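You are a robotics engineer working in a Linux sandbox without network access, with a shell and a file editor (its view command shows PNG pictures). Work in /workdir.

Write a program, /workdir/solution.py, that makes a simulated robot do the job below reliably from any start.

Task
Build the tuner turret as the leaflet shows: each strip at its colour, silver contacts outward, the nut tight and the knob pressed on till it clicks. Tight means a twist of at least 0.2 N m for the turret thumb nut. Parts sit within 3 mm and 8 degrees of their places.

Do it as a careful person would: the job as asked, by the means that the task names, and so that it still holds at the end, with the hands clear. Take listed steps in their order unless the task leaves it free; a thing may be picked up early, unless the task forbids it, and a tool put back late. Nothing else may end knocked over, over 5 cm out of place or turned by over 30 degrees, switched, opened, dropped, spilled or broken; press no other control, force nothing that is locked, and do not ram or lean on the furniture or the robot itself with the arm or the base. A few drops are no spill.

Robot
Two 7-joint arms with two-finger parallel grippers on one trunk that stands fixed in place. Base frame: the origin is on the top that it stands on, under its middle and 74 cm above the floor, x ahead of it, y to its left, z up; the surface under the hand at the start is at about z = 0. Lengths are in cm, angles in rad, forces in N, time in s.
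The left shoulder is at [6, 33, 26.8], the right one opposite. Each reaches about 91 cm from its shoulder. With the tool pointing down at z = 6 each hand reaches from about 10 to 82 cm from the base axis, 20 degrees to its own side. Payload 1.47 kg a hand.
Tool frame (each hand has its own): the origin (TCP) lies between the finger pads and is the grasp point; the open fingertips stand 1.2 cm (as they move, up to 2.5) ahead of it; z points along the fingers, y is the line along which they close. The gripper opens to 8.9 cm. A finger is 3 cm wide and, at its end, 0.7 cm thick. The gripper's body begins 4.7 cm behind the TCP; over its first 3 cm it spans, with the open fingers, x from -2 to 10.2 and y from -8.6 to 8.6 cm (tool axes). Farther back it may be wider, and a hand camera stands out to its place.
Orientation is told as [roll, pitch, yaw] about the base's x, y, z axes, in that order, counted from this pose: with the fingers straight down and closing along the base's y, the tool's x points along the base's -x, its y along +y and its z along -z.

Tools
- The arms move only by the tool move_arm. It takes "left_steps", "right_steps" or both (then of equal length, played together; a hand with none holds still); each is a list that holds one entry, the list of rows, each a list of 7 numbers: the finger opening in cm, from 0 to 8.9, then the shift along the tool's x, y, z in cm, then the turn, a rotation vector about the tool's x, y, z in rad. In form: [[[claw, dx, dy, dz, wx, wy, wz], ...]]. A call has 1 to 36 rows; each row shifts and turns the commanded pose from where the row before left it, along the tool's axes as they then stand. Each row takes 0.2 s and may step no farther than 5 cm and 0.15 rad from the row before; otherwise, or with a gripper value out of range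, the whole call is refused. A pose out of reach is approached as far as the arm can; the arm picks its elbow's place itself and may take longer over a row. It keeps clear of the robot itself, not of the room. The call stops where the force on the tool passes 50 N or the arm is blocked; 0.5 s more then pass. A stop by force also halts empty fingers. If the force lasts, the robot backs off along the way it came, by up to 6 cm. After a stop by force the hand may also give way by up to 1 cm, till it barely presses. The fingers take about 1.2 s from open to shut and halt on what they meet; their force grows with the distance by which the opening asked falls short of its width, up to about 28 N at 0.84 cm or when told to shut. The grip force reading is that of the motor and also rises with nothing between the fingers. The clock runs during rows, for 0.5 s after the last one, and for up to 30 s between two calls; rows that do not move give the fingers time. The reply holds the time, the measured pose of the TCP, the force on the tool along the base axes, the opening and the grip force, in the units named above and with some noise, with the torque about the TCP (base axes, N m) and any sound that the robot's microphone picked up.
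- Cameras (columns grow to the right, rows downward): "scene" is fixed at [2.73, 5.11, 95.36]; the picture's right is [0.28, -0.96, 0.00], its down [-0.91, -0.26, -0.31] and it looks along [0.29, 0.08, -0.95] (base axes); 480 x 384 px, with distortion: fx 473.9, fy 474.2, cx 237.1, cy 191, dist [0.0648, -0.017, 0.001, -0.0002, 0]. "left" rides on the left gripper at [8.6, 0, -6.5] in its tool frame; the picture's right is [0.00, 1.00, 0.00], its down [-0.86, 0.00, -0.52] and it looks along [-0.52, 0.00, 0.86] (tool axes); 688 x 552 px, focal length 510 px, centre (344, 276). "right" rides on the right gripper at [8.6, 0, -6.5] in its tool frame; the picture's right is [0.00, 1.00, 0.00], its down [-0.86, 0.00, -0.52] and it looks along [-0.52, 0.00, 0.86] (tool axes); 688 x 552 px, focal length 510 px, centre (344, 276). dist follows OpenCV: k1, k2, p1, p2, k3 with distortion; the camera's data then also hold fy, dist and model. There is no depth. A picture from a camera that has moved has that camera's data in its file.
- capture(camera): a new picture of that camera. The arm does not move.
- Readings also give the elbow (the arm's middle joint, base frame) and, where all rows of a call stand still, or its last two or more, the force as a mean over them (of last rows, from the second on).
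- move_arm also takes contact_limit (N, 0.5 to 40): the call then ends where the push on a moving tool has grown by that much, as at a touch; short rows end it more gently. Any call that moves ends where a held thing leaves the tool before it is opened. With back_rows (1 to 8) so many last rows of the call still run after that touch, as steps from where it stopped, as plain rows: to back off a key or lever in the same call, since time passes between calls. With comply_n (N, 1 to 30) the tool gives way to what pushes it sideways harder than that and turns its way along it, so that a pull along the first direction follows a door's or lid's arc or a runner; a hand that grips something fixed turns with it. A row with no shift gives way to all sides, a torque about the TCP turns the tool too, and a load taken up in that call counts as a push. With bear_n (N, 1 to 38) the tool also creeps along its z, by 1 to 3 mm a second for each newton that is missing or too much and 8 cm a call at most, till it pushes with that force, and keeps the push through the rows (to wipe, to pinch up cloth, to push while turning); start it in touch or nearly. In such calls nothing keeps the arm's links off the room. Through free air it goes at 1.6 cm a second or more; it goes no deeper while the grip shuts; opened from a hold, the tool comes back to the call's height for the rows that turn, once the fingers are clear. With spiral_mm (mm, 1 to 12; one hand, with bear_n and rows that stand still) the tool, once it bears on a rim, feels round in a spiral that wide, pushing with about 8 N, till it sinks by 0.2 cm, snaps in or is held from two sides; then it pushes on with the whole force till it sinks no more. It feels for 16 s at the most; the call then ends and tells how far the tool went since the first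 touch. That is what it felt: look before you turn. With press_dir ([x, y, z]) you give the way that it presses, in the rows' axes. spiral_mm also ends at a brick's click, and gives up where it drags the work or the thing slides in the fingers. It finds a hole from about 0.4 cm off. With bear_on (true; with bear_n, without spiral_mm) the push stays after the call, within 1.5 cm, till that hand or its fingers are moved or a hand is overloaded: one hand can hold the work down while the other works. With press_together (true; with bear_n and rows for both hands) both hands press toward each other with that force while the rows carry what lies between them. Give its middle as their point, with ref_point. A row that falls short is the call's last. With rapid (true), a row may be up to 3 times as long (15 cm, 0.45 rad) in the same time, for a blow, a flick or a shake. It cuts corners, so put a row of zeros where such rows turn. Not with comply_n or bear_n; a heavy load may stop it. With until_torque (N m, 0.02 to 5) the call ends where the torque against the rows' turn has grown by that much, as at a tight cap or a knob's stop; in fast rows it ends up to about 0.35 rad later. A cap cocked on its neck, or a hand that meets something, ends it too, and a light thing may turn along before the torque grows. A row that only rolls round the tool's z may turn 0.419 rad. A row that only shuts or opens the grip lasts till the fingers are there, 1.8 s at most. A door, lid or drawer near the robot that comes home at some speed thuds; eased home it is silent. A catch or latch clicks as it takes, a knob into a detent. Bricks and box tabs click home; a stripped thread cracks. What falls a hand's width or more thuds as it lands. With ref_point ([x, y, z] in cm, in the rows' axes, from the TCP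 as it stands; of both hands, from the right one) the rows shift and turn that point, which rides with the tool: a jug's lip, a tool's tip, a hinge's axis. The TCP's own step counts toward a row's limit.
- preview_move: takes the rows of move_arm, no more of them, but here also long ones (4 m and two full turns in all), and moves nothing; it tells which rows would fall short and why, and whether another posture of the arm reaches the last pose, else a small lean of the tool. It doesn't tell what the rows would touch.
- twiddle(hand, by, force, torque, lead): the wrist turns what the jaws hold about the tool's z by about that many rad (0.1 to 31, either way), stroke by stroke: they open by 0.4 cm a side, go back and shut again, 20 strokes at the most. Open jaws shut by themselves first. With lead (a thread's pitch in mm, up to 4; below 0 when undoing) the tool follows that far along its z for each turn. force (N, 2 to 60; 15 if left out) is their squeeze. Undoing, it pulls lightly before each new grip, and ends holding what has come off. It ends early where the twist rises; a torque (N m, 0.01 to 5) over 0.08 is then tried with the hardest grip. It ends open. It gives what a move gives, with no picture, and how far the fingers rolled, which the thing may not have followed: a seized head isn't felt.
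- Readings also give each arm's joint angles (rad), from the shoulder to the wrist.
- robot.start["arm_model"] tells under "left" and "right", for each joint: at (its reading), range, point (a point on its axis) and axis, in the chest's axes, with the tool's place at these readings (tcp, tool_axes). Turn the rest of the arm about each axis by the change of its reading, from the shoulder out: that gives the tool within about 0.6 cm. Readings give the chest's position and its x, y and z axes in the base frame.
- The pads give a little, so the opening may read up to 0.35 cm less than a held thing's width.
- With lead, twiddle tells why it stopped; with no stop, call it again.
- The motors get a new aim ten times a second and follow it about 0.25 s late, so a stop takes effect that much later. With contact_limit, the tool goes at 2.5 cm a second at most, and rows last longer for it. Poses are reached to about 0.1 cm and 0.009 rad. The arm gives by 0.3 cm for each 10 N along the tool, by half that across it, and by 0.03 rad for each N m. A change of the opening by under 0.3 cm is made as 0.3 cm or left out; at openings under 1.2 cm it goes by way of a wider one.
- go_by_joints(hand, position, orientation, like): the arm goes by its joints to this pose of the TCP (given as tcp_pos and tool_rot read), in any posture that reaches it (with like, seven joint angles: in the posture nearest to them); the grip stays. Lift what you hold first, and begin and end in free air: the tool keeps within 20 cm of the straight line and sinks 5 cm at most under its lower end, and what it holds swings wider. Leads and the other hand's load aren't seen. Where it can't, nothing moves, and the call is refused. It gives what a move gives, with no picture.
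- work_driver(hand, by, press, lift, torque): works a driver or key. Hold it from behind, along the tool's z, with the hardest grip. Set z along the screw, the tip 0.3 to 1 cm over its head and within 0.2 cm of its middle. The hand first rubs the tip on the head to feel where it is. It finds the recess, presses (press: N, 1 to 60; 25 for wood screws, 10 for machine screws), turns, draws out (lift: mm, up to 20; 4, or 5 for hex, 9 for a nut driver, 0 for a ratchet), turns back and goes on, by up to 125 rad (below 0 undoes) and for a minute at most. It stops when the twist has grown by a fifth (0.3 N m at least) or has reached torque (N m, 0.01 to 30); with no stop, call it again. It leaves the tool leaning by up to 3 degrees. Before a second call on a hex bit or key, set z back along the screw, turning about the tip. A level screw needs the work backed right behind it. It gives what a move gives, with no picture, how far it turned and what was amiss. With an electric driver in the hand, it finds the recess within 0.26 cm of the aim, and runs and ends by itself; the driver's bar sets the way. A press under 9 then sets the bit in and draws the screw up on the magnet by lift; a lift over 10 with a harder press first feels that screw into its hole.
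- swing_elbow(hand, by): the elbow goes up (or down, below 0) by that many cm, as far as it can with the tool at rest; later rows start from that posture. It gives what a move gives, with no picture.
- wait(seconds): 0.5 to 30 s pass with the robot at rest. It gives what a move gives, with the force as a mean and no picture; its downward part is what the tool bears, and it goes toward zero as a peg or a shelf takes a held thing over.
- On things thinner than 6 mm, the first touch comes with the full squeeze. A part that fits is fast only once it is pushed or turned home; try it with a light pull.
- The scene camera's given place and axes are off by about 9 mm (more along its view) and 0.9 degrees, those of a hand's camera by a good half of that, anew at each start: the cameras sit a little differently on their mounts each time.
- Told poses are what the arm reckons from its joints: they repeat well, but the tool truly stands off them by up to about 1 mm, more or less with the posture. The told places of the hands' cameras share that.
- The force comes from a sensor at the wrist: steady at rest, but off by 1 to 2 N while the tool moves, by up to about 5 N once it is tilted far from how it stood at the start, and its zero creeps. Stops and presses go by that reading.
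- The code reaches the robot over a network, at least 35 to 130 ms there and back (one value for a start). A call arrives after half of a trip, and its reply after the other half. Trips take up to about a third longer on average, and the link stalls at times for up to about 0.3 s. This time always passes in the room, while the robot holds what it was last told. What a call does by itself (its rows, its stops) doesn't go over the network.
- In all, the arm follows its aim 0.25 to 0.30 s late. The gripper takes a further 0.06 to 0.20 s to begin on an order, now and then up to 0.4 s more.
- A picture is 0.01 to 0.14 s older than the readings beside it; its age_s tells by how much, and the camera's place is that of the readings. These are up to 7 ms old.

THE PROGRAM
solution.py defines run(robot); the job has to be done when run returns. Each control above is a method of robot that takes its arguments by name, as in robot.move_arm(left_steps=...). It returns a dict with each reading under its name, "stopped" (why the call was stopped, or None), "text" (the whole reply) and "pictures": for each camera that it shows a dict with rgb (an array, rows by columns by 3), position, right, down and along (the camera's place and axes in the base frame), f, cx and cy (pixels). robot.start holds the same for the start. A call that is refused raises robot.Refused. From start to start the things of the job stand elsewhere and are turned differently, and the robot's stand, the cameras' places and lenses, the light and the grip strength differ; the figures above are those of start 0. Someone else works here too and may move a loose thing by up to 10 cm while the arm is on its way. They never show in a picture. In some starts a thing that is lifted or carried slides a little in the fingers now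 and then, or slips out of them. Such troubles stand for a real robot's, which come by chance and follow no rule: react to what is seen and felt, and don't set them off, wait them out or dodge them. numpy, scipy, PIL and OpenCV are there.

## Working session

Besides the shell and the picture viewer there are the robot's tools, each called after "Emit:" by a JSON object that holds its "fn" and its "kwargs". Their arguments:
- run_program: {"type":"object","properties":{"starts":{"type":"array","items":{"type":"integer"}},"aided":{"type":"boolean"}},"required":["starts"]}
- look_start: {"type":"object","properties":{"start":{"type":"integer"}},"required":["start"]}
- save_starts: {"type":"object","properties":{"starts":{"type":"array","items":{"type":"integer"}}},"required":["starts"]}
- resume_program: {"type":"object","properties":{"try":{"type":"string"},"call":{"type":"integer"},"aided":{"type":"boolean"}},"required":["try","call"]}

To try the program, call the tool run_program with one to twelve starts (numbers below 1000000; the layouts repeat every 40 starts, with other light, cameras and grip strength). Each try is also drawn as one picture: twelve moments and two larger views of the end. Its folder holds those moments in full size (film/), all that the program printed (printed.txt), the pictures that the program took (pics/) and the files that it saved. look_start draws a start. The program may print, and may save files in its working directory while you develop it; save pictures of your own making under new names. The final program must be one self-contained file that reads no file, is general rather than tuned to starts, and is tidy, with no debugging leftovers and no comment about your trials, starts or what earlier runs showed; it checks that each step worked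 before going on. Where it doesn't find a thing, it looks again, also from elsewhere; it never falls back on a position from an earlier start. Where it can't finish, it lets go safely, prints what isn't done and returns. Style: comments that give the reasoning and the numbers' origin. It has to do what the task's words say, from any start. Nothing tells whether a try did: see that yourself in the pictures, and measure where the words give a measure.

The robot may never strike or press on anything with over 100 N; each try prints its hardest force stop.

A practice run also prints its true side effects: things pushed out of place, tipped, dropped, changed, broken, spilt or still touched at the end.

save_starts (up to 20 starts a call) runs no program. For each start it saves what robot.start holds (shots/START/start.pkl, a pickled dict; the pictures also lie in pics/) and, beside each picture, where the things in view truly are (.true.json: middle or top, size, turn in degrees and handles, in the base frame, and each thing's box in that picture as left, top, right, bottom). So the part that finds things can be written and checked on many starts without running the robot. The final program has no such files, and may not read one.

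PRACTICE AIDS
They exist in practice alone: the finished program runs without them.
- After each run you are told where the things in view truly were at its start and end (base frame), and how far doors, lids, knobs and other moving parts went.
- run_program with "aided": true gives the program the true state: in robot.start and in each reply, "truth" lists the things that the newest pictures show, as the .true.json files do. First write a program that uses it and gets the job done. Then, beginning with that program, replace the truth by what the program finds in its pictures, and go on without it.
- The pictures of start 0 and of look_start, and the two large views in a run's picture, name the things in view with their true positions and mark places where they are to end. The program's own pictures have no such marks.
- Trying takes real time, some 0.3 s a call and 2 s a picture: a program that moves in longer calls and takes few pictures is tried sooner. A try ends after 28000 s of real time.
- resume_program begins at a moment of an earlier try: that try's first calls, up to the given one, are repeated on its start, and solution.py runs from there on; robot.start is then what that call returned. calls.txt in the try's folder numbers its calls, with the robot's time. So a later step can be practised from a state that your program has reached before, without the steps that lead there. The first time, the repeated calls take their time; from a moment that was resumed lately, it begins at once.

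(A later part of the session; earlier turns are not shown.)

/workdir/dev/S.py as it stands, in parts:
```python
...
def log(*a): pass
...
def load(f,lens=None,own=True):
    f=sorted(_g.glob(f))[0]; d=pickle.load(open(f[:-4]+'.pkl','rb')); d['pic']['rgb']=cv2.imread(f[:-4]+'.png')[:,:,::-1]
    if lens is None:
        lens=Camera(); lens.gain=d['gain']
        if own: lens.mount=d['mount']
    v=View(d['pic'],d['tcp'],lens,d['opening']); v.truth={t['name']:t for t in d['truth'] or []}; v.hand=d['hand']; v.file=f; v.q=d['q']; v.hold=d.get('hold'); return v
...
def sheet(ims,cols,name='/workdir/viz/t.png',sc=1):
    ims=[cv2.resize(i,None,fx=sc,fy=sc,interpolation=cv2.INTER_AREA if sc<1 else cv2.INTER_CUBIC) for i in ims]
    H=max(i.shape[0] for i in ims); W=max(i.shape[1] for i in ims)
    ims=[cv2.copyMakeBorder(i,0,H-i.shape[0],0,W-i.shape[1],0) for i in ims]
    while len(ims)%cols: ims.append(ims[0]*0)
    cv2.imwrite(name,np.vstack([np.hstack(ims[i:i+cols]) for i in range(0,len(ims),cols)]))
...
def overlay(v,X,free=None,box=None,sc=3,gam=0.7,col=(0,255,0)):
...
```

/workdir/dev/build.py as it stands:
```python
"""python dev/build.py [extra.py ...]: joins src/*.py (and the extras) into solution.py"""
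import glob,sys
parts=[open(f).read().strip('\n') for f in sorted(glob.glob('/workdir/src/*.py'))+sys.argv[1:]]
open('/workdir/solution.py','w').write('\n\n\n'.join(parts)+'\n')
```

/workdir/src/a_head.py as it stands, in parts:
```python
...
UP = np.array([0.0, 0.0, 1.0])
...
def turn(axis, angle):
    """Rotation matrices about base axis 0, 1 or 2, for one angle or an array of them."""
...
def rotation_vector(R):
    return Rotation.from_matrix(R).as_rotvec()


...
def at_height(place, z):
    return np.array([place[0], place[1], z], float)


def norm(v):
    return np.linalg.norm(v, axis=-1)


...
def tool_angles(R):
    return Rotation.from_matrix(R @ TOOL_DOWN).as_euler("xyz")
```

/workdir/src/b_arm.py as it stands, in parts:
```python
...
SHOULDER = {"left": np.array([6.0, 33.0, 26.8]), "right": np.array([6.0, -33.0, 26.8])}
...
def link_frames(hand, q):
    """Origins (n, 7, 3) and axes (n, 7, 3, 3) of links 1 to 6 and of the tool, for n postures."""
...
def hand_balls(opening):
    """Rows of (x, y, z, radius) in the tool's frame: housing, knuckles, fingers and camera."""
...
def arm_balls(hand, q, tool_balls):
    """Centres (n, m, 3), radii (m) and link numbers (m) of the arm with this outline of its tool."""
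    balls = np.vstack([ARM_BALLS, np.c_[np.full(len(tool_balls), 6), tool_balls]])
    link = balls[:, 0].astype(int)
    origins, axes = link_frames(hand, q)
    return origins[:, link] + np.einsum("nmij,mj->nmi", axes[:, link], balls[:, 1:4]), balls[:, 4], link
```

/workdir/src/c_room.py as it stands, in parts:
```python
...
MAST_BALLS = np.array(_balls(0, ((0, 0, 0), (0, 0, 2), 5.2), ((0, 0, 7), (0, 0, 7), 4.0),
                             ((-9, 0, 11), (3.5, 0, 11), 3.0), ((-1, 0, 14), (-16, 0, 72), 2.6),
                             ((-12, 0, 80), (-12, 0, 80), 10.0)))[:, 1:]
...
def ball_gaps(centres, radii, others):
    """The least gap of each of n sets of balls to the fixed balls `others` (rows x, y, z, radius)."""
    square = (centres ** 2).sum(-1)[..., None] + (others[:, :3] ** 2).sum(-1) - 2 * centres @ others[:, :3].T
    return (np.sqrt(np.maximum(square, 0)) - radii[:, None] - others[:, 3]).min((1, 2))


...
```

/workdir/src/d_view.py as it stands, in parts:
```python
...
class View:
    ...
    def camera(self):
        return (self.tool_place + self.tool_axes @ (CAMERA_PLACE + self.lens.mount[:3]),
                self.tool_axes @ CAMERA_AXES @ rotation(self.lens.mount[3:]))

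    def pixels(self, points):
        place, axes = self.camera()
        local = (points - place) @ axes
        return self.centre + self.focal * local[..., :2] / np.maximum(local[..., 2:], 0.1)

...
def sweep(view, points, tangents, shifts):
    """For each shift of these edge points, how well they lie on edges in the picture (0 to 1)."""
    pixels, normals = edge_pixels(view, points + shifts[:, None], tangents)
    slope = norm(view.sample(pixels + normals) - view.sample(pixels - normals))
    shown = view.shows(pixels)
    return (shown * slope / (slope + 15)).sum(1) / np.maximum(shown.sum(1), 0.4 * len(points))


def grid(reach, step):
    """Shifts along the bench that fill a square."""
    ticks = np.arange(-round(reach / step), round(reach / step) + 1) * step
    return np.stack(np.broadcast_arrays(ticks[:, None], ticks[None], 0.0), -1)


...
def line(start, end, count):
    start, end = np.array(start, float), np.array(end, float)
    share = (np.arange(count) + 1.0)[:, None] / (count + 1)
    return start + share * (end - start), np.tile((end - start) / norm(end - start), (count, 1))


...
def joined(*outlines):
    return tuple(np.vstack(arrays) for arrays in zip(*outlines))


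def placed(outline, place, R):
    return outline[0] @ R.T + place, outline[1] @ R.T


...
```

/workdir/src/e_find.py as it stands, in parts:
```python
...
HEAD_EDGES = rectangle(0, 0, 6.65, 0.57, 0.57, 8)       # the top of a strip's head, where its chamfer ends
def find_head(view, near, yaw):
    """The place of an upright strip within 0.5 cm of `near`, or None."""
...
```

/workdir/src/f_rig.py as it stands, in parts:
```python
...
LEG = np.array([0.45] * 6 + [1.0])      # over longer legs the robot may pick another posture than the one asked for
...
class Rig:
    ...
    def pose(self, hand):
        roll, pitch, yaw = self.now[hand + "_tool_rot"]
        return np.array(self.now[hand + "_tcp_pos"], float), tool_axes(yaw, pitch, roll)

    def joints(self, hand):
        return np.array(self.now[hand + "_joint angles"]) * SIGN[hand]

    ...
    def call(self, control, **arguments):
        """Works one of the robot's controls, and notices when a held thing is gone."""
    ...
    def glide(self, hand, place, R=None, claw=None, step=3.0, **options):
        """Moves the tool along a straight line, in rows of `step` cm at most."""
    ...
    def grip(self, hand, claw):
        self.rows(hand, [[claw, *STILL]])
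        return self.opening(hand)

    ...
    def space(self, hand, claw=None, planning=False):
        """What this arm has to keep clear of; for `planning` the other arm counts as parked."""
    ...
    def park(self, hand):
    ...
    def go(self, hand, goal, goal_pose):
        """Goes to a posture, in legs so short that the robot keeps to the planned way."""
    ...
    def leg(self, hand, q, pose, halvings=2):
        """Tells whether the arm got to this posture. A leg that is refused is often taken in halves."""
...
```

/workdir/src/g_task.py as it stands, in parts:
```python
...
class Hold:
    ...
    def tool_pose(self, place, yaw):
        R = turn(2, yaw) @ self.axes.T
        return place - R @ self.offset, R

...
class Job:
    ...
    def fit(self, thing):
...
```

```bash
cd /workdir && cat > /tmp/ref.py <<'EOF'
exec(open('dev/S.py').read())
import re
rows=[]
for r in sorted(_g.glob('runs/02[1-6]_*')):
    for l in open(r+'/log.txt'):
        m=re.match(r'refused (\w+) \[([^\]]*)\] \[([^\]]*)\] (.*)',l)
        if m:
            a,b=np.array(m[2].split(),float),np.array(m[3].split(),float)
            if np.abs(a-b)[:6].max()<0.07: rows.append((r,m[1],a,b))
seen=set()
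for r,h,a,b in rows:
    key=(r,tuple(np.round(b[:6]/0.15)))
    if key in seen: continue
    seen.add(key)
    o,A=link_frames(h,b); o=o[0];A=A[0]
    c,rad,link=arm_balls(h,b,hand_balls(4)); c=c[0]
    def gap(m1,m2): return (norm(c[m1][:,None]-c[m2][None])-rad[m1][:,None]-rad[m2][None]).min().round(1)
    print(r[5:],h,b,'tcp',o[6],'wr',o[4],'|w-s|',norm(o[4]-o[0]).round(1),'hand-0/1/2',gap(link==6,link==0),gap(link==6,link==1),gap(link==6,link==2),'5-',gap(link==5,link<3),'4-6',gap(link==4,link==6),'mast',ball_gaps(c[None][:,link>=3],rad[link>=3],MAST_BALLS).round(1))
EOF
python /tmp/ref.py | cut -c1-260 | head -50
```

```text
026_start48 right [-0.26  0.74  2.15  2.42  2.46 -1.23  0.72] tcp [11.11 -8.38 20.81] wr [ 5.76 -3.76 45.66] |w-s| 34.8 hand-0/1/2 9.0 12.1 14.9 5- 16.8 4-6 5.7 mast [7.5]
026_start50 right [-0.3   0.9   2.47  2.64  2.59 -1.28 -1.61] tcp [  6.03 -15.97  21.18] wr [  0.23 -12.64  46.15] |w-s| 28.7 hand-0/1/2 7.4 11.0 13.6 5- 9.9 4-6 5.4 mast [7.9]
026_start50 right [-0.28  0.9   2.45  2.63  2.55 -1.27 -1.7 ] tcp [  6.18 -14.8   21.14] wr [  0.26 -12.25  46.17] |w-s| 29.0 hand-0/1/2 7.9 11.7 14.2 5- 10.5 4-6 5.4 mast [7.6]
026_start50 right [-0.2   0.99  2.54  2.56  2.64 -1.07  0.1 ] tcp [ -2.71 -12.42  24.91] wr [ -0.06 -14.14  50.56] |w-s| 30.9 hand-0/1/2 7.2 12.3 15.6 5- 12.3 4-6 6.3 mast [6.2]
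026_start50 right [-0.15  0.93  2.5   2.55  2.64 -1.14  0.37] tcp [ -1.62 -13.37  23.83] wr [ -1.71 -13.2   49.67] |w-s| 31.2 hand-0/1/2 5.0 10.3 13.7 5- 12.3 4-6 6.0 mast [6.9]
026_start50 right [-0.29  0.93  2.54  2.59  2.64 -1.13 -0.16] tcp [  0.76 -13.4   23.17] wr [ -0.03 -13.6   49.  ] |w-s| 30.1 hand-0/1/2 8.3 12.0 15.0 5- 11.2 4-6 6.2 mast [7.8]
026_start50 right [-0.6   0.75  2.62  2.58  2.78 -1.2   1.42] tcp [  5.02 -16.33  22.69] wr [  1.22 -11.59  47.81] |w-s| 30.4 hand-0/1/2 4.9 10.8 14.4 5- 10.3 4-6 5.4 mast [8.8]
026_start50 right [-0.62  0.74  2.63  2.58  2.79 -1.2   1.92] tcp [  5.07 -16.48  22.67] wr [  1.24 -11.52  47.74] |w-s| 30.4 hand-0/1/2 5.1 11.4 14.1 5- 10.3 4-6 5.5 mast [8.8]
026_start50 right [-0.19  0.88  2.01  2.43  2.73 -1.29  1.  ] tcp [  6.17 -14.5   20.32] wr [ 9.19 -2.75 43.14] |w-s| 34.5 hand-0/1/2 5.3 10.2 13.5 5- 14.6 4-6 5.5 mast [9.]
026_start50 right [-0.35  0.81  2.2   2.49  2.76 -1.25  1.37] tcp [  5.98 -15.37  21.23] wr [ 7.26 -5.76 45.18] |w-s| 32.9 hand-0/1/2 6.3 12.9 15.1 5- 12.8 4-6 5.4 mast [9.2]
026_start50 right [-0.4   0.82  2.2   2.48  2.73 -1.23  0.93] tcp [  7.19 -14.26  21.19] wr [ 8.96 -5.8  45.55] |w-s| 33.2 hand-0/1/2 4.2 10.2 13.7 5- 13.3 4-6 5.5 mast [9.9]
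026_start50 right [-0.42  0.83  2.31  2.48  2.77 -1.24  0.47] tcp [  5.6  -14.63  22.94] wr [ 7.05 -7.24 47.66] |w-s| 33.2 hand-0/1/2 3.4 8.0 11.4 5- 13.1 4-6 5.9 mast [10.5]
026_start50 right [-0.4   0.84  2.28  2.46  2.76 -1.24  0.72] tcp [  5.78 -13.95  23.07] wr [ 7.76 -6.68 47.79] |w-s| 33.7 hand-0/1/2 3.9 9.1 12.6 5- 13.7 4-6 5.7 mast [10.2]
026_start50 right [-0.45  0.81  2.35  2.49  2.77 -1.23  1.41] tcp [  5.6  -14.65  22.96] wr [ 6.33 -7.73 47.85] |w-s| 32.9 hand-0/1/2 6.9 13.0 15.2 5- 12.8 4-6 5.4 mast [9.]
026_start50 right [-0.48  0.8   2.38  2.51  2.78 -1.23  1.57] tcp [  5.62 -15.33  22.76] wr [ 5.89 -8.26 47.61] |w-s| 32.3 hand-0/1/2 7.3 12.4 14.8 5- 12.2 4-6 5.4 mast [9.3]
026_start54 right [-0.46 -0.86  0.82  2.55 -2.53 -1.31  0.5 ] tcp [ 17.27 -16.94  21.37] wr [ 24.74 -17.17  46.1 ] |w-s| 31.2 hand-0/1/2 8.2 12.5 14.9 5- 12.8 4-6 5.9 mast [5.6]
026_start54 right [-0.43 -0.84  0.81  2.55 -2.51 -1.27  0.51] tcp [ 17.8  -16.08  21.17] wr [ 24.66 -17.03  46.07] |w-s| 31.2 hand-0/1/2 9.0 13.1 15.4 5- 13.0 4-6 5.9 mast [6.1]
026_start54 right [-0.49 -0.89  0.83  2.56 -2.51 -1.33 -0.06] tcp [ 17.1  -16.96  21.22] wr [ 24.67 -17.41  45.93] |w-s| 30.9 hand-0/1/2 9.0 9.3 11.6 5- 12.6 4-6 6.3 mast [4.9]
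026_start54 right [-0.42 -0.82  0.81  2.55 -2.55 -1.28  0.02] tcp [ 17.29 -16.95  21.15] wr [ 24.85 -17.    45.86] |w-s| 31.2 hand-0/1/2 9.1 10.2 12.6 5- 12.6 4-6 6.4 mast [6.4]
026_start54 right [-0.4  -0.81  0.8   2.55 -2.56 -1.27  0.5 ] tcp [ 17.29 -16.99  21.17] wr [ 24.76 -16.95  45.91] |w-s| 31.2 hand-0/1/2 8.2 12.8 15.2 5- 12.6 4-6 5.9 mast [6.7]
026_start54 right [-0.33 -0.75  0.78  2.54 -2.6  -1.24 -0.23] tcp [ 17.13 -16.96  21.16] wr [ 24.82 -16.38  45.82] |w-s| 31.5 hand-0/1/2 6.2 9.1 12.1 5- 12.6 4-6 6.1 mast [8.1]
026_start54 right [-0.33 -0.67  0.73  2.51 -2.59 -1.26  1.1 ] tcp [ 17.57 -16.32  22.24] wr [ 26.73 -17.73  46.37] |w-s| 32.3 hand-0/1/2 9.1 13.0 15.3 5- 13.4 4-6 5.5 mast [9.7]
026_start57 right [-0.51  0.75  2.42  2.55  2.56 -1.23  2.35] tcp [ 10.46 -13.09  21.65] wr [ 4.26 -8.73 46.35] |w-s| 31.2 hand-0/1/2 8.7 13.0 15.4 5- 12.7 4-6 5.6 mast [8.7]
026_start57 right [-0.53  0.75  2.43  2.55  2.55 -1.22  2.21] tcp [ 10.78 -12.75  21.73] wr [ 4.5  -8.82 46.49] |w-s| 31.2 hand-0/1/2 9.2 13.1 15.5 5- 12.8 4-6 5.6 mast [8.9]
026_start57 right [-0.27  0.91  2.35  2.59  2.5  -1.34  1.89] tcp [  8.92 -14.22  21.24] wr [  2.46 -10.02  45.9 ] |w-s| 30.1 hand-0/1/2 7.3 11.6 13.8 5- 11.9 4-6 5.5 mast [8.2]
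026_start57 right [-0.36  0.85  2.38  2.56  2.54 -1.27  0.77] tcp [  8.57 -13.24  21.66] wr [ 3.24 -9.44 46.67] |w-s| 30.9 hand-0/1/2 3.8 8.6 12.1 5- 12.5 4-6 5.7 mast [8.5]
026_start57 right [-0.32  0.88  2.32  2.55  2.52 -1.3   1.4 ] tcp [  9.2  -13.28  21.33] wr [ 4.21 -8.66 46.27] |w-s| 31.2 hand-0/1/2 5.1 11.8 15.1 5- 12.9 4-6 5.4 mast [8.7]
026_start57 right [-0.45  0.78  2.17  2.47  2.7  -1.21  2.2 ] tcp [  9.15 -13.52  20.48] wr [10.57 -5.28 44.94] |w-s| 33.4 hand-0/1/2 8.7 13.7 15.9 5- 13.9 4-6 5.6 mast [8.5]
026_start57 right [-0.44  0.78  2.24  2.5   2.67 -1.22  0.93] tcp [  8.77 -13.83  20.66] wr [ 8.06 -6.27 45.36] |w-s| 32.6 hand-0/1/2 4.1 10.3 13.9 5- 13.2 4-6 5.5 mast [10.2]
026_start57 right [-0.22  0.94  2.29  2.58  2.52 -1.35  1.85] tcp [  8.28 -14.71  20.71] wr [ 3.04 -9.17 45.4 ] |w-s| 30.4 hand-0/1/2 6.9 11.6 13.8 5- 12.0 4-6 5.5 mast [8.1]
```

```bash
cd /workdir && cat > /tmp/ref2.py <<'EOF'
exec(open('dev/S.py').read())
import re
bad=[];good=[]
for r in sorted(_g.glob('runs/02[1-6]_*')):
    for l in open(r+'/log.txt'):
        m=re.match(r'refused (\w+) \[([^\]]*)\] \[([^\]]*)\] (.*)',l)
        if m:
            a,b=np.array(m[2].split(),float),np.array(m[3].split(),float)
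            good.append((m[1],a))
            if np.abs(a-b)[:6].max()<0.07: bad.append((m[1],b))
    for f in _g.glob(r+'/v*.pkl'):
        d=pickle.load(open(f,'rb'))
        if d['tcp'][2]>19: good.append((d['hand'],d['q']))
def seg(p,a,b):
    t=np.clip((p-a)@(b-a)/norm(b-a)**2,0,1); return norm(p-a-t*(b-a))
def feats(h,q):
    o,A=link_frames(h,q); o=o[0];A=A[0]; s,e,w,t=o[0],o[3],o[4],o[6]; z=A[6][:,2]
    F={}
    for k in (0,5,10,15,20,24.7):
        p=t-k*z
        F[f'p{k}-sh']=norm(p-s); F[f'p{k}-upper']=seg(p,s,e); F[f'p{k}-col']=seg(p,s,s-26.8*UP); F[f'p{k}-elb']=norm(p-e)
        F[f'p{k}-fore']=seg(p,e,w); F[f'p{k}-chest']=norm(p-[0,0,26.8]); F[f'p{k}-beam']=seg(p,SHOULDER['left'],SHOULDER['right'])
    F['-q4']=-q[3]; F['q6']=q[5]
    return F
G=[feats(*g) for g in good]; B=[feats(*b) for b in bad]
print(len(G),len(B))
for k in G[0]:
    g=np.array([x[k] for x in G]); b=np.array([x[k] for x in B])
    print(k,'bad',np.percentile(b,[0,50,100]).round(2),'good',np.percentile(g,[0,1,5,50]).round(2),'good below max bad',(g<b.max()).sum())
pickle.dump((good,bad),open('/tmp/gb.pkl','wb'))
EOF
python /tmp/ref2.py | sort -t' ' -k1 | awk '{print $NF, $0}' | sort -n | head -12
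```

```text
147 1469 147
316 p5-beam bad [ 0.55  3.65 11.9 ] good [ 0.85  0.85  2.72 19.35] good below max bad 316
334 p0-beam bad [ 3.41  6.64 13.29] good [ 3.31  3.77  5.79 19.44] good below max bad 334
347 p10-beam bad [ 4.15  5.97 13.38] good [ 3.92  4.2   5.03 20.31] good below max bad 347
355 p15-beam bad [ 8.64 10.34 16.33] good [ 7.06  8.58  9.45 22.71] good below max bad 355
370 p20-beam bad [13.38 15.13 20.11] good [10.4  13.3  14.27 25.14] good below max bad 370
384 p24.7-upper bad [21.55 23.07 24.85] good [17.48 21.29 22.59 27.59] good below max bad 384
387 p24.7-beam bad [17.89 19.72 24.06] good [14.33 16.68 18.86 28.04] good below max bad 387
405 p24.7-col bad [24.9  27.25 30.35] good [19.18 24.46 26.12 38.39] good below max bad 405
405 p24.7-sh bad [24.9  27.25 30.35] good [19.18 24.46 26.12 38.39] good below max bad 405
415 p20-upper bad [19.7  21.62 24.28] good [15.45 19.32 21.08 28.23] good below max bad 415
423 p20-col bad [21.67 24.24 27.91] good [15.94 21.14 23.14 36.07] good below max bad 423
```

```bash
cd /workdir && d=runs/026_start50; wc -l $d/calls.txt; grep -n "t=" $d/log.txt | awk -F: '$1<703' | tail -2 | cut -c1-200; grep -n -i "refus" $d/calls.txt | head -5; tail -30 $d/calls.txt | cut -c1-160; grep "^travel\|=====" $d/log.txt | tail -22 | head -6
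```

```text
598 runs/026_start50/calls.txt
683:  move_arm left t=987.1 p=[21.94, 3.11, 20.58] F=[0.3, 0.2, 0.0] o=3.76  
693:  move_arm right t=1001.5 p=[38.65, -36.29, 64.19] F=[1.0, 0.3, 0.5] o=4.67  
569 1011.4 s go_by_joints
570 1012.5 s go_by_joints
571 1013.6 s go_by_joints
572 1018.9 s go_by_joints
573 1020.4 s go_by_joints
574 1022.4 s go_by_joints
575 1025.4 s go_by_joints
576 1027.0 s go_by_joints
577 1046.3 s move_arm
578 1047.6 s go_by_joints
579 1049.9 s go_by_joints
580 1051.8 s go_by_joints
581 1053.0 s go_by_joints
582 1054.1 s wait
583 1054.2 s capture
584 1057.6 s move_arm
585 1058.8 s go_by_joints
586 1061.0 s go_by_joints
587 1062.3 s go_by_joints
588 1065.5 s go_by_joints
589 1067.6 s go_by_joints
590 1068.9 s go_by_joints
591 1071.4 s go_by_joints
592 1072.9 s go_by_joints
593 1089.2 s go_by_joints
594 1090.5 s go_by_joints
595 1092.0 s go_by_joints
596 1093.4 s go_by_joints
597 1094.7 s go_by_joints
598 1096.0 s go_by_joints
travel right 1.2 1.5 [-0.69  0.7   2.64  2.62  2.8  -1.18  2.71]
travel right 1.8 2.4 [-0.35  0.9   1.62  2.35  2.76 -1.34  0.56]
travel right 1.8 2.2 [-0.35  0.9   1.62  2.35  2.76 -1.34  0.56]
travel right 2.1 2.5 [-0.54  0.93  1.7   2.38  2.82 -1.16  2.1 ]
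travel right 2.1 2.3 [-0.54  0.93  1.7   2.38  2.82 -1.16  2.1 ]
travel right 2.0 2.4 [-0.06  0.91  1.54  2.21  2.79 -1.3   1.88]
```

```bash
cd /workdir && d=runs/026_start50; sed -n 688,706p $d/log.txt | cut -c1-150; sed -n 552,572p $d/calls.txt
```

```text
leg left off 0.05 [37.21 -8.93 29.48] 4.6
leg left off 0.02 [48.04 -6.89 42.07] 3.3
leg left off 0.04 [54.32 -1.45 57.48] 0.5
leg left off 0.02 [55.85  5.3  68.69] 2.1
leg left off 0.06 [52.34 11.16 80.17] 4.6
  move_arm right t=1001.5 p=[38.65, -36.29, 64.19] F=[1.0, 0.3, 0.5] o=4.67  
travel right 0.7 5.1 [-0.36  0.86  2.51  2.65  2.65 -1.28 -1.7 ]
leg right off 0.03 [ 50.07 -14.92  57.73] 3.5
leg right off 0.05 [52.    3.43 51.  ] 0.3
leg right off 0.04 [49.28 15.12 44.41] 2.4
leg right off 0.01 [43.2  20.24 36.27] 4.8
leg right off 0.08 [32.63 19.02 27.78] 4.7
leg right off 0.05 [19.5  10.82 22.44] 4.5
leg right off 0.05 [ 8.25 -5.64 21.1 ] 3.9
refused right [-0.33  0.78  2.3   2.5   2.39 -1.07 -1.47] [-0.36  0.86  2.51  2.65  2.65 -1.28 -1.7 ] it found no way there; nothing moved
leg right off 0.06 [  6.61 -11.59  20.98] 4.4
refused right [-0.29  0.86  2.4   2.58  2.49 -1.2  -1.53] [-0.36  0.86  2.51  2.65  2.65 -1.28 -1.7 ] it found no way there; nothing moved
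leg right off 0.06 [  6.25 -14.57  21.09] 4.0
refused right [-0.27  0.9   2.44  2.63  2.54 -1.27 -1.55] [-0.36  0.86  2.51  2.65  2.65 -1.28 -1.7 ] it found no way there; nothing moved
552 985.2 s move_arm
553 986.3 s move_arm
554 987.1 s move_arm
555 990.6 s go_by_joints
556 991.8 s go_by_joints
557 993.2 s go_by_joints
558 994.6 s go_by_joints
559 995.9 s go_by_joints
560 997.2 s go_by_joints
561 999.2 s go_by_joints
562 1001.5 s move_arm
563 1003.1 s go_by_joints
564 1004.4 s go_by_joints
565 1005.8 s go_by_joints
566 1007.1 s go_by_joints
567 1008.6 s go_by_joints
568 1010.0 s go_by_joints
569 1011.4 s go_by_joints
570 1012.5 s go_by_joints
571 1013.6 s go_by_joints
572 1018.9 s go_by_joints
```

```bash
cd /workdir && cat > /tmp/x1.py <<'EOF'
def run(robot):
    robot.start.setdefault('pictures',{})
    rig=Rig(robot); h='right'; rig.wall=70
    print(rig.joints(h),rig.pose(h)[0])
    q=np.array([-0.36,0.86,2.51,2.65,2.65,-1.28,-1.7]); P=tool_pose(h,q); print('goal',P[0])
    start,axes=rig.aim[h]
    rows=[[rig.claw[h],*(axes.T@(P[0]-start)),*rotation_vector(axes.T@P[1])]]
    print(robot.preview_move(right_steps=[[[float(v) for v in r] for r in rows]])['text'][:600])
    r=rig.glide(h,*P,step=1.0); print(rig.joints(h),rig.pose(h)[0],r['stopped'],[l for l in r['text'].split('\n') if not l.startswith(('left_','right_','chest'))])
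    for dz in (-6,-12,-16):
        r=rig.glide(h,P[0]+dz*UP,step=2.0); print(rig.joints(h),rig.pose(h)[0],r['stopped'],[l for l in r['text'].split('\n') if not l.startswith(('left_','right_','chest'))])
    r=rig.glide(h,P[0]); print(rig.joints(h),rig.pose(h)[0])
    # leave by joints
    q2=np.array([-0.33,0.78,2.3,2.5,2.39,-1.07,-1.47])
    print(rig.leg(h,q2,tool_pose(h,q2),0),rig.joints(h))
    print(rig.leg(h,q,P,0),rig.joints(h))
    try:
        r=rig.call('go_by_joints',hand=h,position=P[0].tolist(),orientation=tool_angles(P[1]).tolist()); print('nolike',rig.joints(h))
    except robot.Refused as e: print('nolike',e)
EOF
python dev/build.py dev/hooks.py /tmp/x1.py
```

```text
(no output)
```

Emit:
{"fn": "resume_program", "kwargs": {"try": "026_start50", "call": 571, "aided": true}}

```text
start 50: the program ran to its end; ended at 1028 s after 9 calls; force stops 0; side effects: none; picture: runs/027_start50/film.png
truly, at the start (base frame, cm): red channel strip middle [23.3, 16.8, 3.9], turned -113.0 degrees; orange channel strip middle [23.3, 29.8, 3.9], turned -113.0 degrees; yellow channel strip middle [26.4, 24.2, 3.9], turned -113.0 degrees; green channel strip middle [29.4, 18.5, 3.9], turned -113.0 degrees; blue channel strip middle [18.7, 18.7, 3.9], turned -113.0 degrees; purple channel strip middle [32.5, 25.9, 3.9], turned -113.0 degrees; grey channel strip middle [21.8, 26.1, 3.9], turned -113.0 degrees; white channel strip middle [24.8, 20.5, 3.9], turned -113.0 degrees; brown channel strip middle [27.9, 14.8, 3.9], turned -113.0 degrees; black channel strip middle [27.9, 27.8, 3.9], turned -113.0 degrees; pink channel strip middle [31.0, 22.2, 3.9], turned -113.0 degrees; teal channel strip middle [20.2, 22.4, 3.9], turned -113.0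 degrees; retaining plate middle [23.9, -20.2, 0.7], turned 86.0 degrees; detent star middle [24.6, -9.7, 0.6], turned -29.0 degrees; nylon collar middle [28.4, -26.8, 0.5], turned 90.0 degrees; turret thumb nut middle [9.3, -5.2, 0.7], turned 2.0 degrees
truly, at the end (base frame, cm): red channel strip middle [18.7, 3.0, 6.2], turned -90.0 degrees; orange channel strip middle [19.1, 4.6, 6.2], turned -121.0 degrees; yellow channel strip middle [20.3, 5.8, 6.2], turned -150.0 degrees; green channel strip middle [22.0, 6.3, 6.2], turned 180.0 degrees; blue channel strip middle [23.7, 5.8, 6.2], turned 151.0 degrees; purple channel strip middle [24.9, 4.6, 6.2], turned 121.0 degrees; grey channel strip middle [25.3, 3.0, 6.2], turned 90.0 degrees; white channel strip middle [24.8, 1.4, 6.2], turned 60.0 degrees; brown channel strip middle [23.6, 0.1, 6.2], turned 30.0 degrees; black channel strip middle [22.0, -0.3, 6.2], turned 2.0 degrees; pink channel strip middle [20.4, 0.2, 6.2], turned -30.0 degrees; teal channel strip middle [19.1, 1.4, 6.2], turned -59.0 degrees; retaining plate middle [21.9, 3.0, 10.4], turned 115.0 degrees; detent star middle [22.0, 2.9, 11.6], turned 0.0 degrees; turret thumb nut middle [22.0, 3.0, 13.9], turned -14.0 degrees; channel knob middle [6.0, -17.5, 1.0], turned -71.0 degrees
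[-0.27  0.91  2.44  2.63  2.54 -1.27 -1.56] [  6.27 -14.63  21.07]
goal [  6.02 -17.4   21.18]
every row is in reach
[-0.81  0.66  2.7   2.61  2.85 -1.15 -2.09] [  6.   -17.36  21.18] None ['time_s: 1015.4', "right joints allow a turn about the tool's z of: [0.0, -0.349]"]
[-0.69  0.61  2.57  2.74  2.76 -0.97 -2.  ] [  6.   -17.34  15.18] None ['time_s: 1016.9', "right joints allow a turn about the tool's z of: [1.92, -0.175]"]
[-0.6   0.47  2.43  2.83  2.68 -0.73 -1.95] [  6.02 -17.41   9.22] None ['time_s: 1018.2', "right joints allow a turn about the tool's z of: [2.094, -0.175]"]
[-0.53  0.29  2.31  2.85  2.7  -0.53 -2.  ] [  6.01 -17.39   5.18] None ['time_s: 1019.3', "right joints allow a turn about the tool's z of: [2.094, 0.0]"]
[-0.84  0.65  2.72  2.61  2.86 -1.15 -2.11] [  5.97 -17.35  21.27]
True [-0.29  0.81  2.29  2.5   2.36 -1.1  -1.43]
False [-0.29  0.81  2.29  2.5   2.36 -1.1  -1.43]
nolike [ 1.17 -1.35  0.27  2.91  0.26  1.56  0.19]
```

```bash
cd /workdir && cat > /tmp/x2.py <<'EOF'
def run(robot):
    rig=Rig(robot); h='right'; rig.wall=49; rig.solids={}
    rig.park('left'); rig.grip(h,4.0)
    B=np.array([-0.27,0.9,2.44,2.63,2.54,-0.85,-1.55])
    def probe(name,**k):
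        q=B.copy()
        for j,v in k.items(): q[int(j[1])-1]=v
        sp=rig.space(h)
        way=[rig.joints(h),q] if probe.there else None
        if way is None: ok=rig.go(h,q,tool_pose(h,q)); probe.there=True
        else:
            a=rig.joints(h); a[5]=-0.85; ok=rig.leg(h,a,tool_pose(h,a),0)
            for p in np.linspace(a,q,int(np.abs((q-a)/LEG).max())+2)[1:]: ok=rig.leg(h,p,tool_pose(h,p),0)
        if not ok: print(name,k,'cannot start',rig.joints(h)); return
        for q6 in np.arange(-0.9,-1.6,-0.05):
            q[5]=q6
            if tool_pose(h,q)[0][2]<15: print(k,'low',q6); return
            if not rig.leg(h,q,tool_pose(h,q),0): break
        print(k,'ends at',round(q6,2),rig.joints(h),rig.pose(h)[0])
    probe.there=False
    probe('')
    probe('',q1=-0.8); probe('',q1=-1.4); probe('',q1=-1.4,q7=0.0); probe('',q1=-1.4,q7=1.5)
    probe('',q1=-1.4,q4=2.2); probe('',q1=-1.4,q4=1.8); probe('',q1=-1.4,q5=2.9); probe('',q1=-1.4,q5=2.1)
    probe('',q1=-1.4,q2=1.2);probe('',q1=-0.8,q2=1.2); probe('',q1=-0.27,q4=2.2)
EOF
python dev/build.py dev/hooks.py /tmp/x2.py
```

```text
(no output)
```

Emit:
{"fn": "run_program", "kwargs": {"starts": [50], "aided": true}}

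```text
start 50: the program ran to its end; ended at 150 s after 125 calls; force stops 9, the hardest at 66 N; side effects: pt trap was pushed out of place; picture: runs/028_start50/film.png
truly, at the start (base frame, cm): red channel strip middle [23.3, 16.8, 3.9], turned -113.0 degrees; orange channel strip middle [23.3, 29.8, 3.9], turned -113.0 degrees; yellow channel strip middle [26.4, 24.2, 3.9], turned -113.0 degrees; green channel strip middle [29.4, 18.5, 3.9], turned -113.0 degrees; blue channel strip middle [18.7, 18.7, 3.9], turned -113.0 degrees; purple channel strip middle [32.5, 25.9, 3.9], turned -113.0 degrees; grey channel strip middle [21.8, 26.1, 3.9], turned -113.0 degrees; white channel strip middle [24.8, 20.5, 3.9], turned -113.0 degrees; brown channel strip middle [27.9, 14.8, 3.9], turned -113.0 degrees; black channel strip middle [27.9, 27.8, 3.9], turned -113.0 degrees; pink channel strip middle [31.0, 22.2, 3.9], turned -113.0 degrees; teal channel strip middle [20.2, 22.4, 3.9], turned -113.0 degrees; retaining plate middle [23.9, -20.2, 0.7], turned 86.0 degrees; detent star middle [24.6, -9.7, 0.6], turned -29.0 degrees; nylon collar middle [28.4, -26.8, 0.5], turned 90.0 degrees; turret thumb nut middle [9.3, -5.2, 0.7], turned 2.0 degrees
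truly, at the end (base frame, cm): red channel strip middle [24.2, 17.8, 3.9], turned -109.0 degrees; orange channel strip middle [23.3, 30.7, 3.9], turned -109.0 degrees; yellow channel strip middle [26.7, 25.2, 3.9], turned -110.0 degrees; green channel strip middle [30.1, 19.8, 3.9], turned -110.0 degrees; blue channel strip middle [19.2, 19.4, 3.9], turned -110.0 degrees; purple channel strip middle [32.8, 27.3, 3.9], turned -110.0 degrees; grey channel strip middle [22.0, 26.9, 3.9], turned -109.0 degrees; white channel strip middle [25.4, 21.5, 3.9], turned -109.0 degrees; brown channel strip middle [28.7, 16.0, 3.9], turned -109.0 degrees; black channel strip middle [28.0, 29.0, 3.9], turned -110.0 degrees; pink channel strip middle [31.4, 23.5, 3.9], turned -110.0 degrees; teal channel strip middle [20.6, 23.1, 3.9], turned -109.0 degrees; turret thumb nut middle [9.3, -5.2, 0.7], turned 2.0 degrees; turret leaflet middle [20.2, -4.7, 14.2], turned -67.0 degrees; turret drum middle [11.8, 5.8, 8.1], turned -116.0 degrees
 {} cannot start [ 0.56  0.18  0.17  1.51 -0.03  1.45 -2.41]
 {'q1': -0.8} cannot start [-0.28  0.53  1.63  2.1   1.7  -0.92 -2.02]
 {'q1': -1.4} cannot start [-0.54  0.67  1.86  2.14  1.91 -0.94 -2.01]
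LEANT 46.5 ['the right upper arm leant on something, up to 49 N', 'hardest press of base, trunk or arm so far: 45 N', 'stopped (right hand): the force on the tool passed its limit at 66 N (the readings are from after the stop); the commanded pose is now the measured one']
 {'q1': -1.4, 'q7': 0.0} cannot start [-0.73  0.89  2.04  2.13  2.18 -1.03 -1.45]
LEANT 47.7 ['the right upper arm leant on something, up to 24 N', 'hardest press of base, trunk or arm so far: 45 N', 'stopped (right hand): the held thing left the tool; the commanded pose is now the measured one']
LEANT 50.2 ['the right upper arm leant on something, up to 27 N', 'hardest press of base, trunk or arm so far: 45 N']
LEANT 52.2 ['the right upper arm leant on something, up to 26 N', 'hardest press of base, trunk or arm so far: 45 N']
LEANT 53.7 ['the right upper arm leant on something, up to 32 N', 'hardest press of base, trunk or arm so far: 45 N', 'stopped (right hand): the arm was blocked (upper arm on something outside); the commanded pose is now the measured one']
 {'q1': -1.4, 'q7': 1.5} cannot start [-1.19  0.94  2.28  2.48  2.45 -0.89  0.86]
{'q1': -1.4, 'q4': 2.2} ends at -1.55 [-1.36  0.94  2.44  2.21  2.52 -1.57 -1.5 ] [ 28.87 -27.74  33.34]
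{'q1': -1.4, 'q4': 1.8} ends at -1.55 [-1.36  0.93  2.45  1.81  2.51 -1.57 -1.51] [ 34.96 -28.35  43.54]
LEANT 94.2 ['the right upper arm leant on something, up to 22 N', 'hardest press of base, trunk or arm so far: 45 N', 'stopped (right hand): the force on the tool passed its limit at 50 N (the readings are from after the stop); the commanded pose is now the measured one']
 {'q1': -1.4, 'q5': 2.9} cannot start [-1.33  0.95  2.44  2.54  2.77 -0.87 -1.44]
{'q1': -1.4, 'q5': 2.1} ends at -1.55 [-1.38  0.92  2.43  2.63  2.09 -1.57 -1.53] [ 32.   -32.93  26.56]
{'q1': -1.4, 'q2': 1.2} ends at -1.3 [-1.37  1.22  2.44  2.63  2.52 -1.27 -1.52] [ 22.5  -23.4   22.67]
{'q1': -0.8, 'q2': 1.2} ends at -1.3 [-0.77  1.23  2.44  2.64  2.52 -1.27 -1.51] [ 14.2  -15.72  22.66]
{'q1': -0.27, 'q4': 2.2} ends at -1.55 [-0.26  0.91  2.44  2.2   2.53 -1.55 -1.53] [ 10.93 -10.01  33.32]
```

```bash
cd /workdir && cat > /tmp/ref3.py <<'EOF'
exec(open('dev/S.py').read())
good,bad=pickle.load(open('/tmp/gb.pkl','rb'))
good+=[('right',np.array(q)) for q in ([-0.81,0.66,2.7,2.61,2.85,-1.15,-2.09],[1.17,-1.35,0.27,2.91,0.26,1.56,0.19],[-1.38,0.92,2.43,2.63,2.09,-1.57,-1.53],[-1.37,1.22,2.44,2.63,2.52,-1.27,-1.52])]
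bad+=[('right',np.array([-1.4,1.2,2.44,2.63,2.54,-1.3,-1.55]))]
def local(S,link):
    out=[]
    for h,q in S:
        c,rad,l=arm_balls(h,q,hand_balls(4)); o,A=link_frames(h,q)
        out.append((c[0][l==6]-o[0,link])@A[0,link])
    return np.array(out),rad[l==6]
for link in (0,1,2):
    G,r=local(good,link); B,_=local(bad,link); res=[]
    for p in product(np.arange(-9,10,1.5),np.arange(-12,13,1.5),np.arange(-9,22,1.5)):
        g=(norm(G-p)-r).min(1); b=(norm(B-p)-r).min(1)
        t=np.percentile(b,97); res.append(((g<t-1.0).sum(),(g<t).sum(),t,p,g.min(),g[-4:].round(1)))
    res.sort(key=lambda x:x[:2])
    for x in res[:4]: print(link,x)
EOF
python /tmp/ref3.py | sed 's/np.float64//g;s/np.int64//g'
```

```text
0 ((54), (222), (7.353358180304071), ((0.0), (7.5), (-3.0)), (-0.49602495067232644), array([ 6.4, 11.3, 12.8,  6.8]))
0 ((62), (247), (9.020092173533307), ((0.0), (6.0), (-4.5)), (1.5760011348637049), array([ 7.7, 12.2, 15. ,  8.6]))
0 ((69), (242), (10.49637472327606), ((1.5), (4.5), (-4.5)), (3.1361948759697142), array([ 9.7, 10.8, 16.1, 10.2]))
0 ((74), (231), (8.46732402697105), ((1.5), (6.0), (-1.5)), (1.1829987309009797), array([ 8.4,  9.1, 13.1,  8.4]))
1 ((49), (230), (7.007865048783512), ((1.5), (7.5), (0.0)), (-0.43092371265236995), array([ 7.3,  8.8, 11.7,  6.7]))
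1 ((63), (223), (5.617856720302614), ((1.5), (9.0), (-1.5)), (-2.0233145047579817), array([ 5.9,  7.8, 11.2,  5.1]))
1 ((68), (229), (6.806835372903321), ((1.5), (7.5), (-1.5)), (-0.9985631283263567), array([ 6.5,  7.6, 12.2,  6.6]))
1 ((76), (262), (7.6759378013211), ((1.5), (7.5), (1.5)), (0.829401604923651), array([ 8.3, 10.1, 11.2,  7. ]))
2 ((145), (262), (10.41582995764041), ((7.5), (0.0), (7.5)), (4.59587326950144), array([ 8.9, 15. , 11.4,  9.4]))
2 ((150), (278), (14.001444279577235), ((4.5), (0.0), (10.5)), (7.49354455731367), array([12.8, 18.4, 14.3, 12.8]))
2 ((151), (278), (13.265170017259967), ((4.5), (0.0), (9.0)), (7.048032131656899), array([11.9, 16.9, 13.9, 12.1]))
2 ((153), (328), (15.076160827207321), ((4.5), (0.0), (12.0)), (8.137496120127977), array([13.9, 19.8, 14.7, 13.6]))
```

```bash
cd /workdir && cat > /tmp/hd1.py <<'EOF'
exec(open('dev/S.py').read())
D=pickle.load(open('/tmp/heads.pkl','rb'))
def variant(view,near,yaw,edges,reach,pull):
    shifts=grid(reach,0.05).reshape(-1,3)
    sc=sweep(view,*placed(edges,near,turn(2,yaw)),shifts)
    k=(sc-pull*norm(shifts)**2).argmax()
    pose,support=fit([view],lambda p,_:(*placed(edges,at_height(p,near[2]),turn(2,p[2])),True),np.r_[(near+shifts[k])[:2],yaw],(2.5,2),np.array([1,1,0.02]))
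    return pose[:2],sc[k],support
res={}
for f,c,near,yaw,true in D:
    v=load(f); R=turn(2,yaw); eye=(v.camera()[0]-near)@R
    sx=np.sign(eye[0])
    side=joined(line((sx*0.6,-0.6,5.5),(sx*0.6,-0.6,6.6),5),line((sx*0.6,0.6,5.5),(sx*0.6,0.6,6.6),5))
    V={'now':(HEAD_EDGES,0.5,0),'r.2':(HEAD_EDGES,0.2,0),'pull2':(HEAD_EDGES,0.5,2),'pull4':(HEAD_EDGES,0.5,4),'pull1':(HEAD_EDGES,0.5,1)}
    for zb in (5.3,5.4,5.5): V[f'bot{zb}']=(joined(HEAD_EDGES,line((sx*0.6,-0.6,zb),(sx*0.6,0.6,zb),8)),0.5,1)
    for k,a in V.items():
        p,s,su=variant(v,near,yaw,*a); res.setdefault(k,[]).append((norm(p-true),s,su,abs(((p-true)@R[:2,:2])[0]),abs(((p-true)@R[:2,:2])[1])))
    res.setdefault('prior',[]).append((norm(near[:2]-true),1,1,*np.abs((near[:2]-true)@R[:2,:2])))
for k,r in res.items():
    r=np.array(r); print(k,'err',np.percentile(r[:,0],[50,90,97,100]),'n>.2',(r[:,0]>0.2).sum(),'x',np.percentile(r[:,3],[50,90,100]),'y',np.percentile(r[:,4],[50,90,100]),'score',np.percentile(r[:,1],[0,2,50]),'sup',np.percentile(r[:,2],[0,2,50]))
EOF
python /tmp/hd1.py
```

```text
now err [0.08 0.15 0.18 0.24] n>.2 2 x [0.05 0.12 0.23] y [0.04 0.1  0.16] score [0.58 0.61 0.75] sup [0.38 0.41 0.66]
r.2 err [0.08 0.14 0.17 0.2 ] n>.2 0 x [0.05 0.12 0.19] y [0.04 0.1  0.16] score [0.55 0.6  0.75] sup [0.38 0.41 0.66]
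pull2 err [0.08 0.14 0.16 0.24] n>.2 1 x [0.05 0.11 0.23] y [0.04 0.09 0.15] score [0.57 0.59 0.75] sup [0.   0.41 0.66]
pull4 err [0.08 0.14 0.16 0.19] n>.2 0 x [0.05 0.11 0.18] y [0.04 0.09 0.15] score [0.5  0.58 0.74] sup [0.   0.41 0.66]
pull1 err [0.08 0.14 0.17 0.24] n>.2 1 x [0.05 0.11 0.23] y [0.04 0.09 0.15] score [0.58 0.6  0.75] sup [0.38 0.41 0.66]
bot5.3 err [0.07 0.14 0.16 0.19] n>.2 0 x [0.04 0.11 0.18] y [0.04 0.09 0.14] score [0.5  0.52 0.68] sup [0.   0.38 0.6 ]
bot5.4 err [0.07 0.14 0.16 0.19] n>.2 0 x [0.05 0.12 0.18] y [0.04 0.1  0.14] score [0.5  0.52 0.69] sup [0.33 0.38 0.6 ]
bot5.5 err [0.08 0.15 0.18 0.24] n>.2 3 x [0.06 0.13 0.23] y [0.04 0.09 0.14] score [0.49 0.52 0.67] sup [0.28 0.35 0.57]
prior err [0.08 0.15 0.18 0.22] n>.2 4 x [0.04 0.12 0.2 ] y [0.04 0.11 0.22] score [1. 1. 1.] sup [1. 1. 1.]
```

```bash
cd /workdir && python - <<'EOF'
import glob,re,numpy as np
for r in sorted(glob.glob('runs/02[136]_*')):
    L=open(r+'/log.txt').read().split('\n')
    for i,l in enumerate(L):
        m=re.match(r'head \[([^\]]*)\] (.*)',l)
        if m and np.linalg.norm(np.array(m[1].split(),float)[:2])>0.22: print(r[5:],L[i-1][8:],l,'|',L[i+1][:100],'|',L[i-3][:70])
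EOF
```

```text
023_start72 v028_left_blue head [-0.24  0.06 -0.  ] 0.73 0.72 | TRUTH blue channel strip lying err [ 0.1  -0.01  0.  ] tilt 0 dyaw -0.7 | take blue strip left (np.float64(6.713848645588579), 0.0) [26.64 20.45
023_start78 v023_left_blue head [-0.24  0.02  0.  ] 0.75 0.66 | TRUTH blue channel strip lying err [0.08 0.11 0.  ] tilt 0 dyaw -0.6 | take blue strip left (np.float64(3.675300788686033), 0.0) [23.16 36.47
023_start78 v032_left_white head [-0.23 -0.    0.  ] 0.87 0.81 | TRUTH white channel strip lying err [0.1  0.04 0.  ] tilt 0 dyaw -0.6 | take white strip left (np.float64(6.816893442275826), 0.0) [25.43 42.4
023_start78 v035_left_brown head [-0.22 -0.01  0.  ] 0.79 0.44 | TRUTH brown channel strip lying err [0.05 0.05 0.  ] tilt 0 dyaw -0.6 | take brown strip left (np.float64(3.675300788686033), 0.0) [31.77 41.5
026_start46 v023_left_blue head [0.01 0.26 0.  ] 0.72 0.62 | TRUTH blue channel strip lying err [-0.08 -0.13  0.  ] tilt 0 dyaw 0.3 | take blue strip left (np.float64(5.7026827077286555), 0.3) [14.17 45.6
026_start52 v031_left_purple head [-0.24 -0.13 -0.  ] 0.75 0.69 | TRUTH purple channel strip lying err [0.06 0.12 0.  ] tilt 0 dyaw 0.7 | take purple strip left (np.float64(6.533163903217686), 0.0) [30.88 38.
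026_start52 v046_left_pink head [-0.19 -0.13 -0.  ] 0.82 0.84 | TRUTH pink channel strip lying err [0.12 0.09 0.  ] tilt 0 dyaw 0.7 | take pink strip left (np.float64(6.533163903217686), 0.0) [31.87 34.14
026_start52 v049_left_teal head [ 0.51  0.11 -0.01] 0.71 0.78 | TRUTH teal channel strip lying err [-0.58 -0.2   0.  ] tilt 0 dyaw 0.7 | take teal strip left (np.float64(3.391571249627893), 0.0) [23.17 27.79
026_start61 v040_left_brown head [-0.24  0.04 -0.  ] 0.63 0.59 | TRUTH brown channel strip lying err [ 0.14 -0.04  0.  ] tilt 0 dyaw -0.7 | take brown strip left (np.float64(6.173308705070799), 0.0) [28.9  13.7
026_start61 v046_left_pink head [-0.25 -0.09  0.  ] 0.81 0.72 | TRUTH pink channel strip lying err [0.18 0.03 0.  ] tilt 0 dyaw -0.7 | take pink strip left (np.float64(6.173308705070799), 0.0) [29.77 21.66
026_start61 v049_left_teal head [-0.29  0.06 -0.  ] 0.77 0.44 | TRUTH teal channel strip lying err [ 0.2  -0.04  0.  ] tilt 0 dyaw -0.7 | take teal strip left (np.float64(6.173308705070799), 0.0) [19.4  18.78
```

```bash
cd /workdir && cat > /tmp/hd0.py <<'EOF'
exec(open('dev/S.py').read())
import re
D=[]
for r in sorted(_g.glob('runs/02[136]_*')+_g.glob('runs/03*')):
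    L=open(r+'/log.txt').read(); T={}
    for f in sorted(_g.glob(r+'/v*.pkl'))[:16]:
        for t in pickle.load(open(f,'rb'))['truth'] or []:
            if t['centre'][2]<4: T.setdefault(t['name'],t)
    for m in re.finditer(r'take (\w+) strip \w+ \(np.float64\(([^)]*)\), ([^)]*)\) \[([^\]]*)\]\n(?:.*\n){1,2}?picture (\S+)',L):
        t=T.get(m[1]+' channel strip')
        if t is None: continue
        D.append((f'{r}/{m[5]}.png',m[1],np.array(m[4].split(),float),np.radians(t['yaw']-90),np.array(t['centre'][:2])))
pickle.dump(D,open('/tmp/heads.pkl','wb')); print(len(D))
EOF
python /tmp/hd0.py; python /tmp/hd1.py
```

```text
265
now err [0.09 0.17 0.23 0.31] n>.2 15 x [0.06 0.14 0.3 ] y [0.04 0.12 0.26] score [0.58 0.61 0.75] sup [0.38 0.41 0.66]
r.2 err [0.09 0.17 0.23 0.31] n>.2 14 x [0.06 0.14 0.26] y [0.04 0.12 0.26] score [0.55 0.6  0.75] sup [0.38 0.41 0.66]
pull2 err [0.08 0.16 0.22 0.31] n>.2 12 x [0.06 0.14 0.26] y [0.04 0.12 0.26] score [0.57 0.59 0.75] sup [0.   0.41 0.66]
pull4 err [0.08 0.16 0.21 0.31] n>.2 9 x [0.06 0.13 0.26] y [0.04 0.11 0.27] score [0.5  0.58 0.74] sup [0.   0.41 0.66]
pull1 err [0.08 0.17 0.23 0.31] n>.2 13 x [0.06 0.14 0.26] y [0.04 0.12 0.26] score [0.58 0.6  0.75] sup [0.41 0.42 0.66]
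bot5.3 err [0.08 0.16 0.22 0.31] n>.2 14 x [0.05 0.14 0.26] y [0.04 0.11 0.26] score [0.5  0.52 0.68] sup [0.   0.38 0.6 ]
bot5.4 err [0.08 0.16 0.22 0.31] n>.2 13 x [0.05 0.14 0.27] y [0.04 0.11 0.26] score [0.5  0.52 0.69] sup [0.33 0.38 0.6 ]
bot5.5 err [0.09 0.17 0.23 0.31] n>.2 17 x [0.06 0.15 0.26] y [0.05 0.11 0.26] score [0.49 0.52 0.67] sup [0.28 0.35 0.57]
prior err [0.09 0.16 0.19 0.22] n>.2 5 x [0.05 0.13 0.2 ] y [0.04 0.12 0.22] score [1. 1. 1.] sup [1. 1. 1.]
```

```bash
cd /workdir && grep -n -A6 "take teal" runs/026_start52/log.txt | cut -c1-170; python - <<'EOF'
exec(open('dev/S.py').read())
D=pickle.load(open('/tmp/heads.pkl','rb'))
from collections import Counter
print(Counter(d[0].split('/')[1] for d in D)); print([d for d in D if '52/' in d[0] and d[1]=='teal'])
d=[d for d in D if '52/' in d[0] and d[1]=='teal'][0]
v=load(d[0]); print(find_head(v,d[2],d[3]),find_head(v,d[2],d[3]-0.012))
m=v.pixels(at_height(d[4],6.6))
sheet([overlay(v,placed(HEAD_EDGES,p,turn(2,d[3]))[0],box=(m[0],m[1],50),sc=400) for p in (d[2],d[2]+[0.51,0.11,0])],2)
EOF
```

```text
467:take teal strip left (np.float64(3.391571249627893), 0.0) [23.17 27.79  0.5 ]
468-  move_arm left t=511.9 p=[23.16, 27.79, 18.2] F=[0.1, 0.5, -0.8] o=3.01  
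469-picture v049_left_teal
470-head [ 0.51  0.11 -0.01] 0.71 0.78
471-TRUTH teal channel strip lying err [-0.58 -0.2   0.  ] tilt 0 dyaw 0.7
472-  move_arm left t=514.3 p=[23.64, 27.91, 11.25] F=[0.0, 0.4, -0.8] o=3.01  
473-  move_arm left t=515.9 p=[23.65, 27.95, 8.75] F=[0.2, 0.3, -0.7] o=3.01 {'contact_limit': 6} 
Counter({'021_start22': 13, '021_start37': 12, '023_start45': 12, '023_start47': 12, '023_start59': 12, '023_start63': 12, '023_start69': 12, '023_start71': 12, '023_start72': 12, '023_start78': 12, '026_start46': 12, '026_start48': 12, '026_start49': 12, '026_start50': 12, '026_start51': 12, '026_start52': 12, '026_start53': 12, '026_start54': 12, '026_start55': 12, '026_start57': 12, '026_start58': 12, '026_start61': 12})
[('runs/026_start52/v049_left_teal.png', 'teal', array([23.17, 27.79,  0.5 ]), np.float64(-2.8797932657906435), array([23.2, 27.7]))]
[23.08 27.71] [23.68 27.9 ]
```

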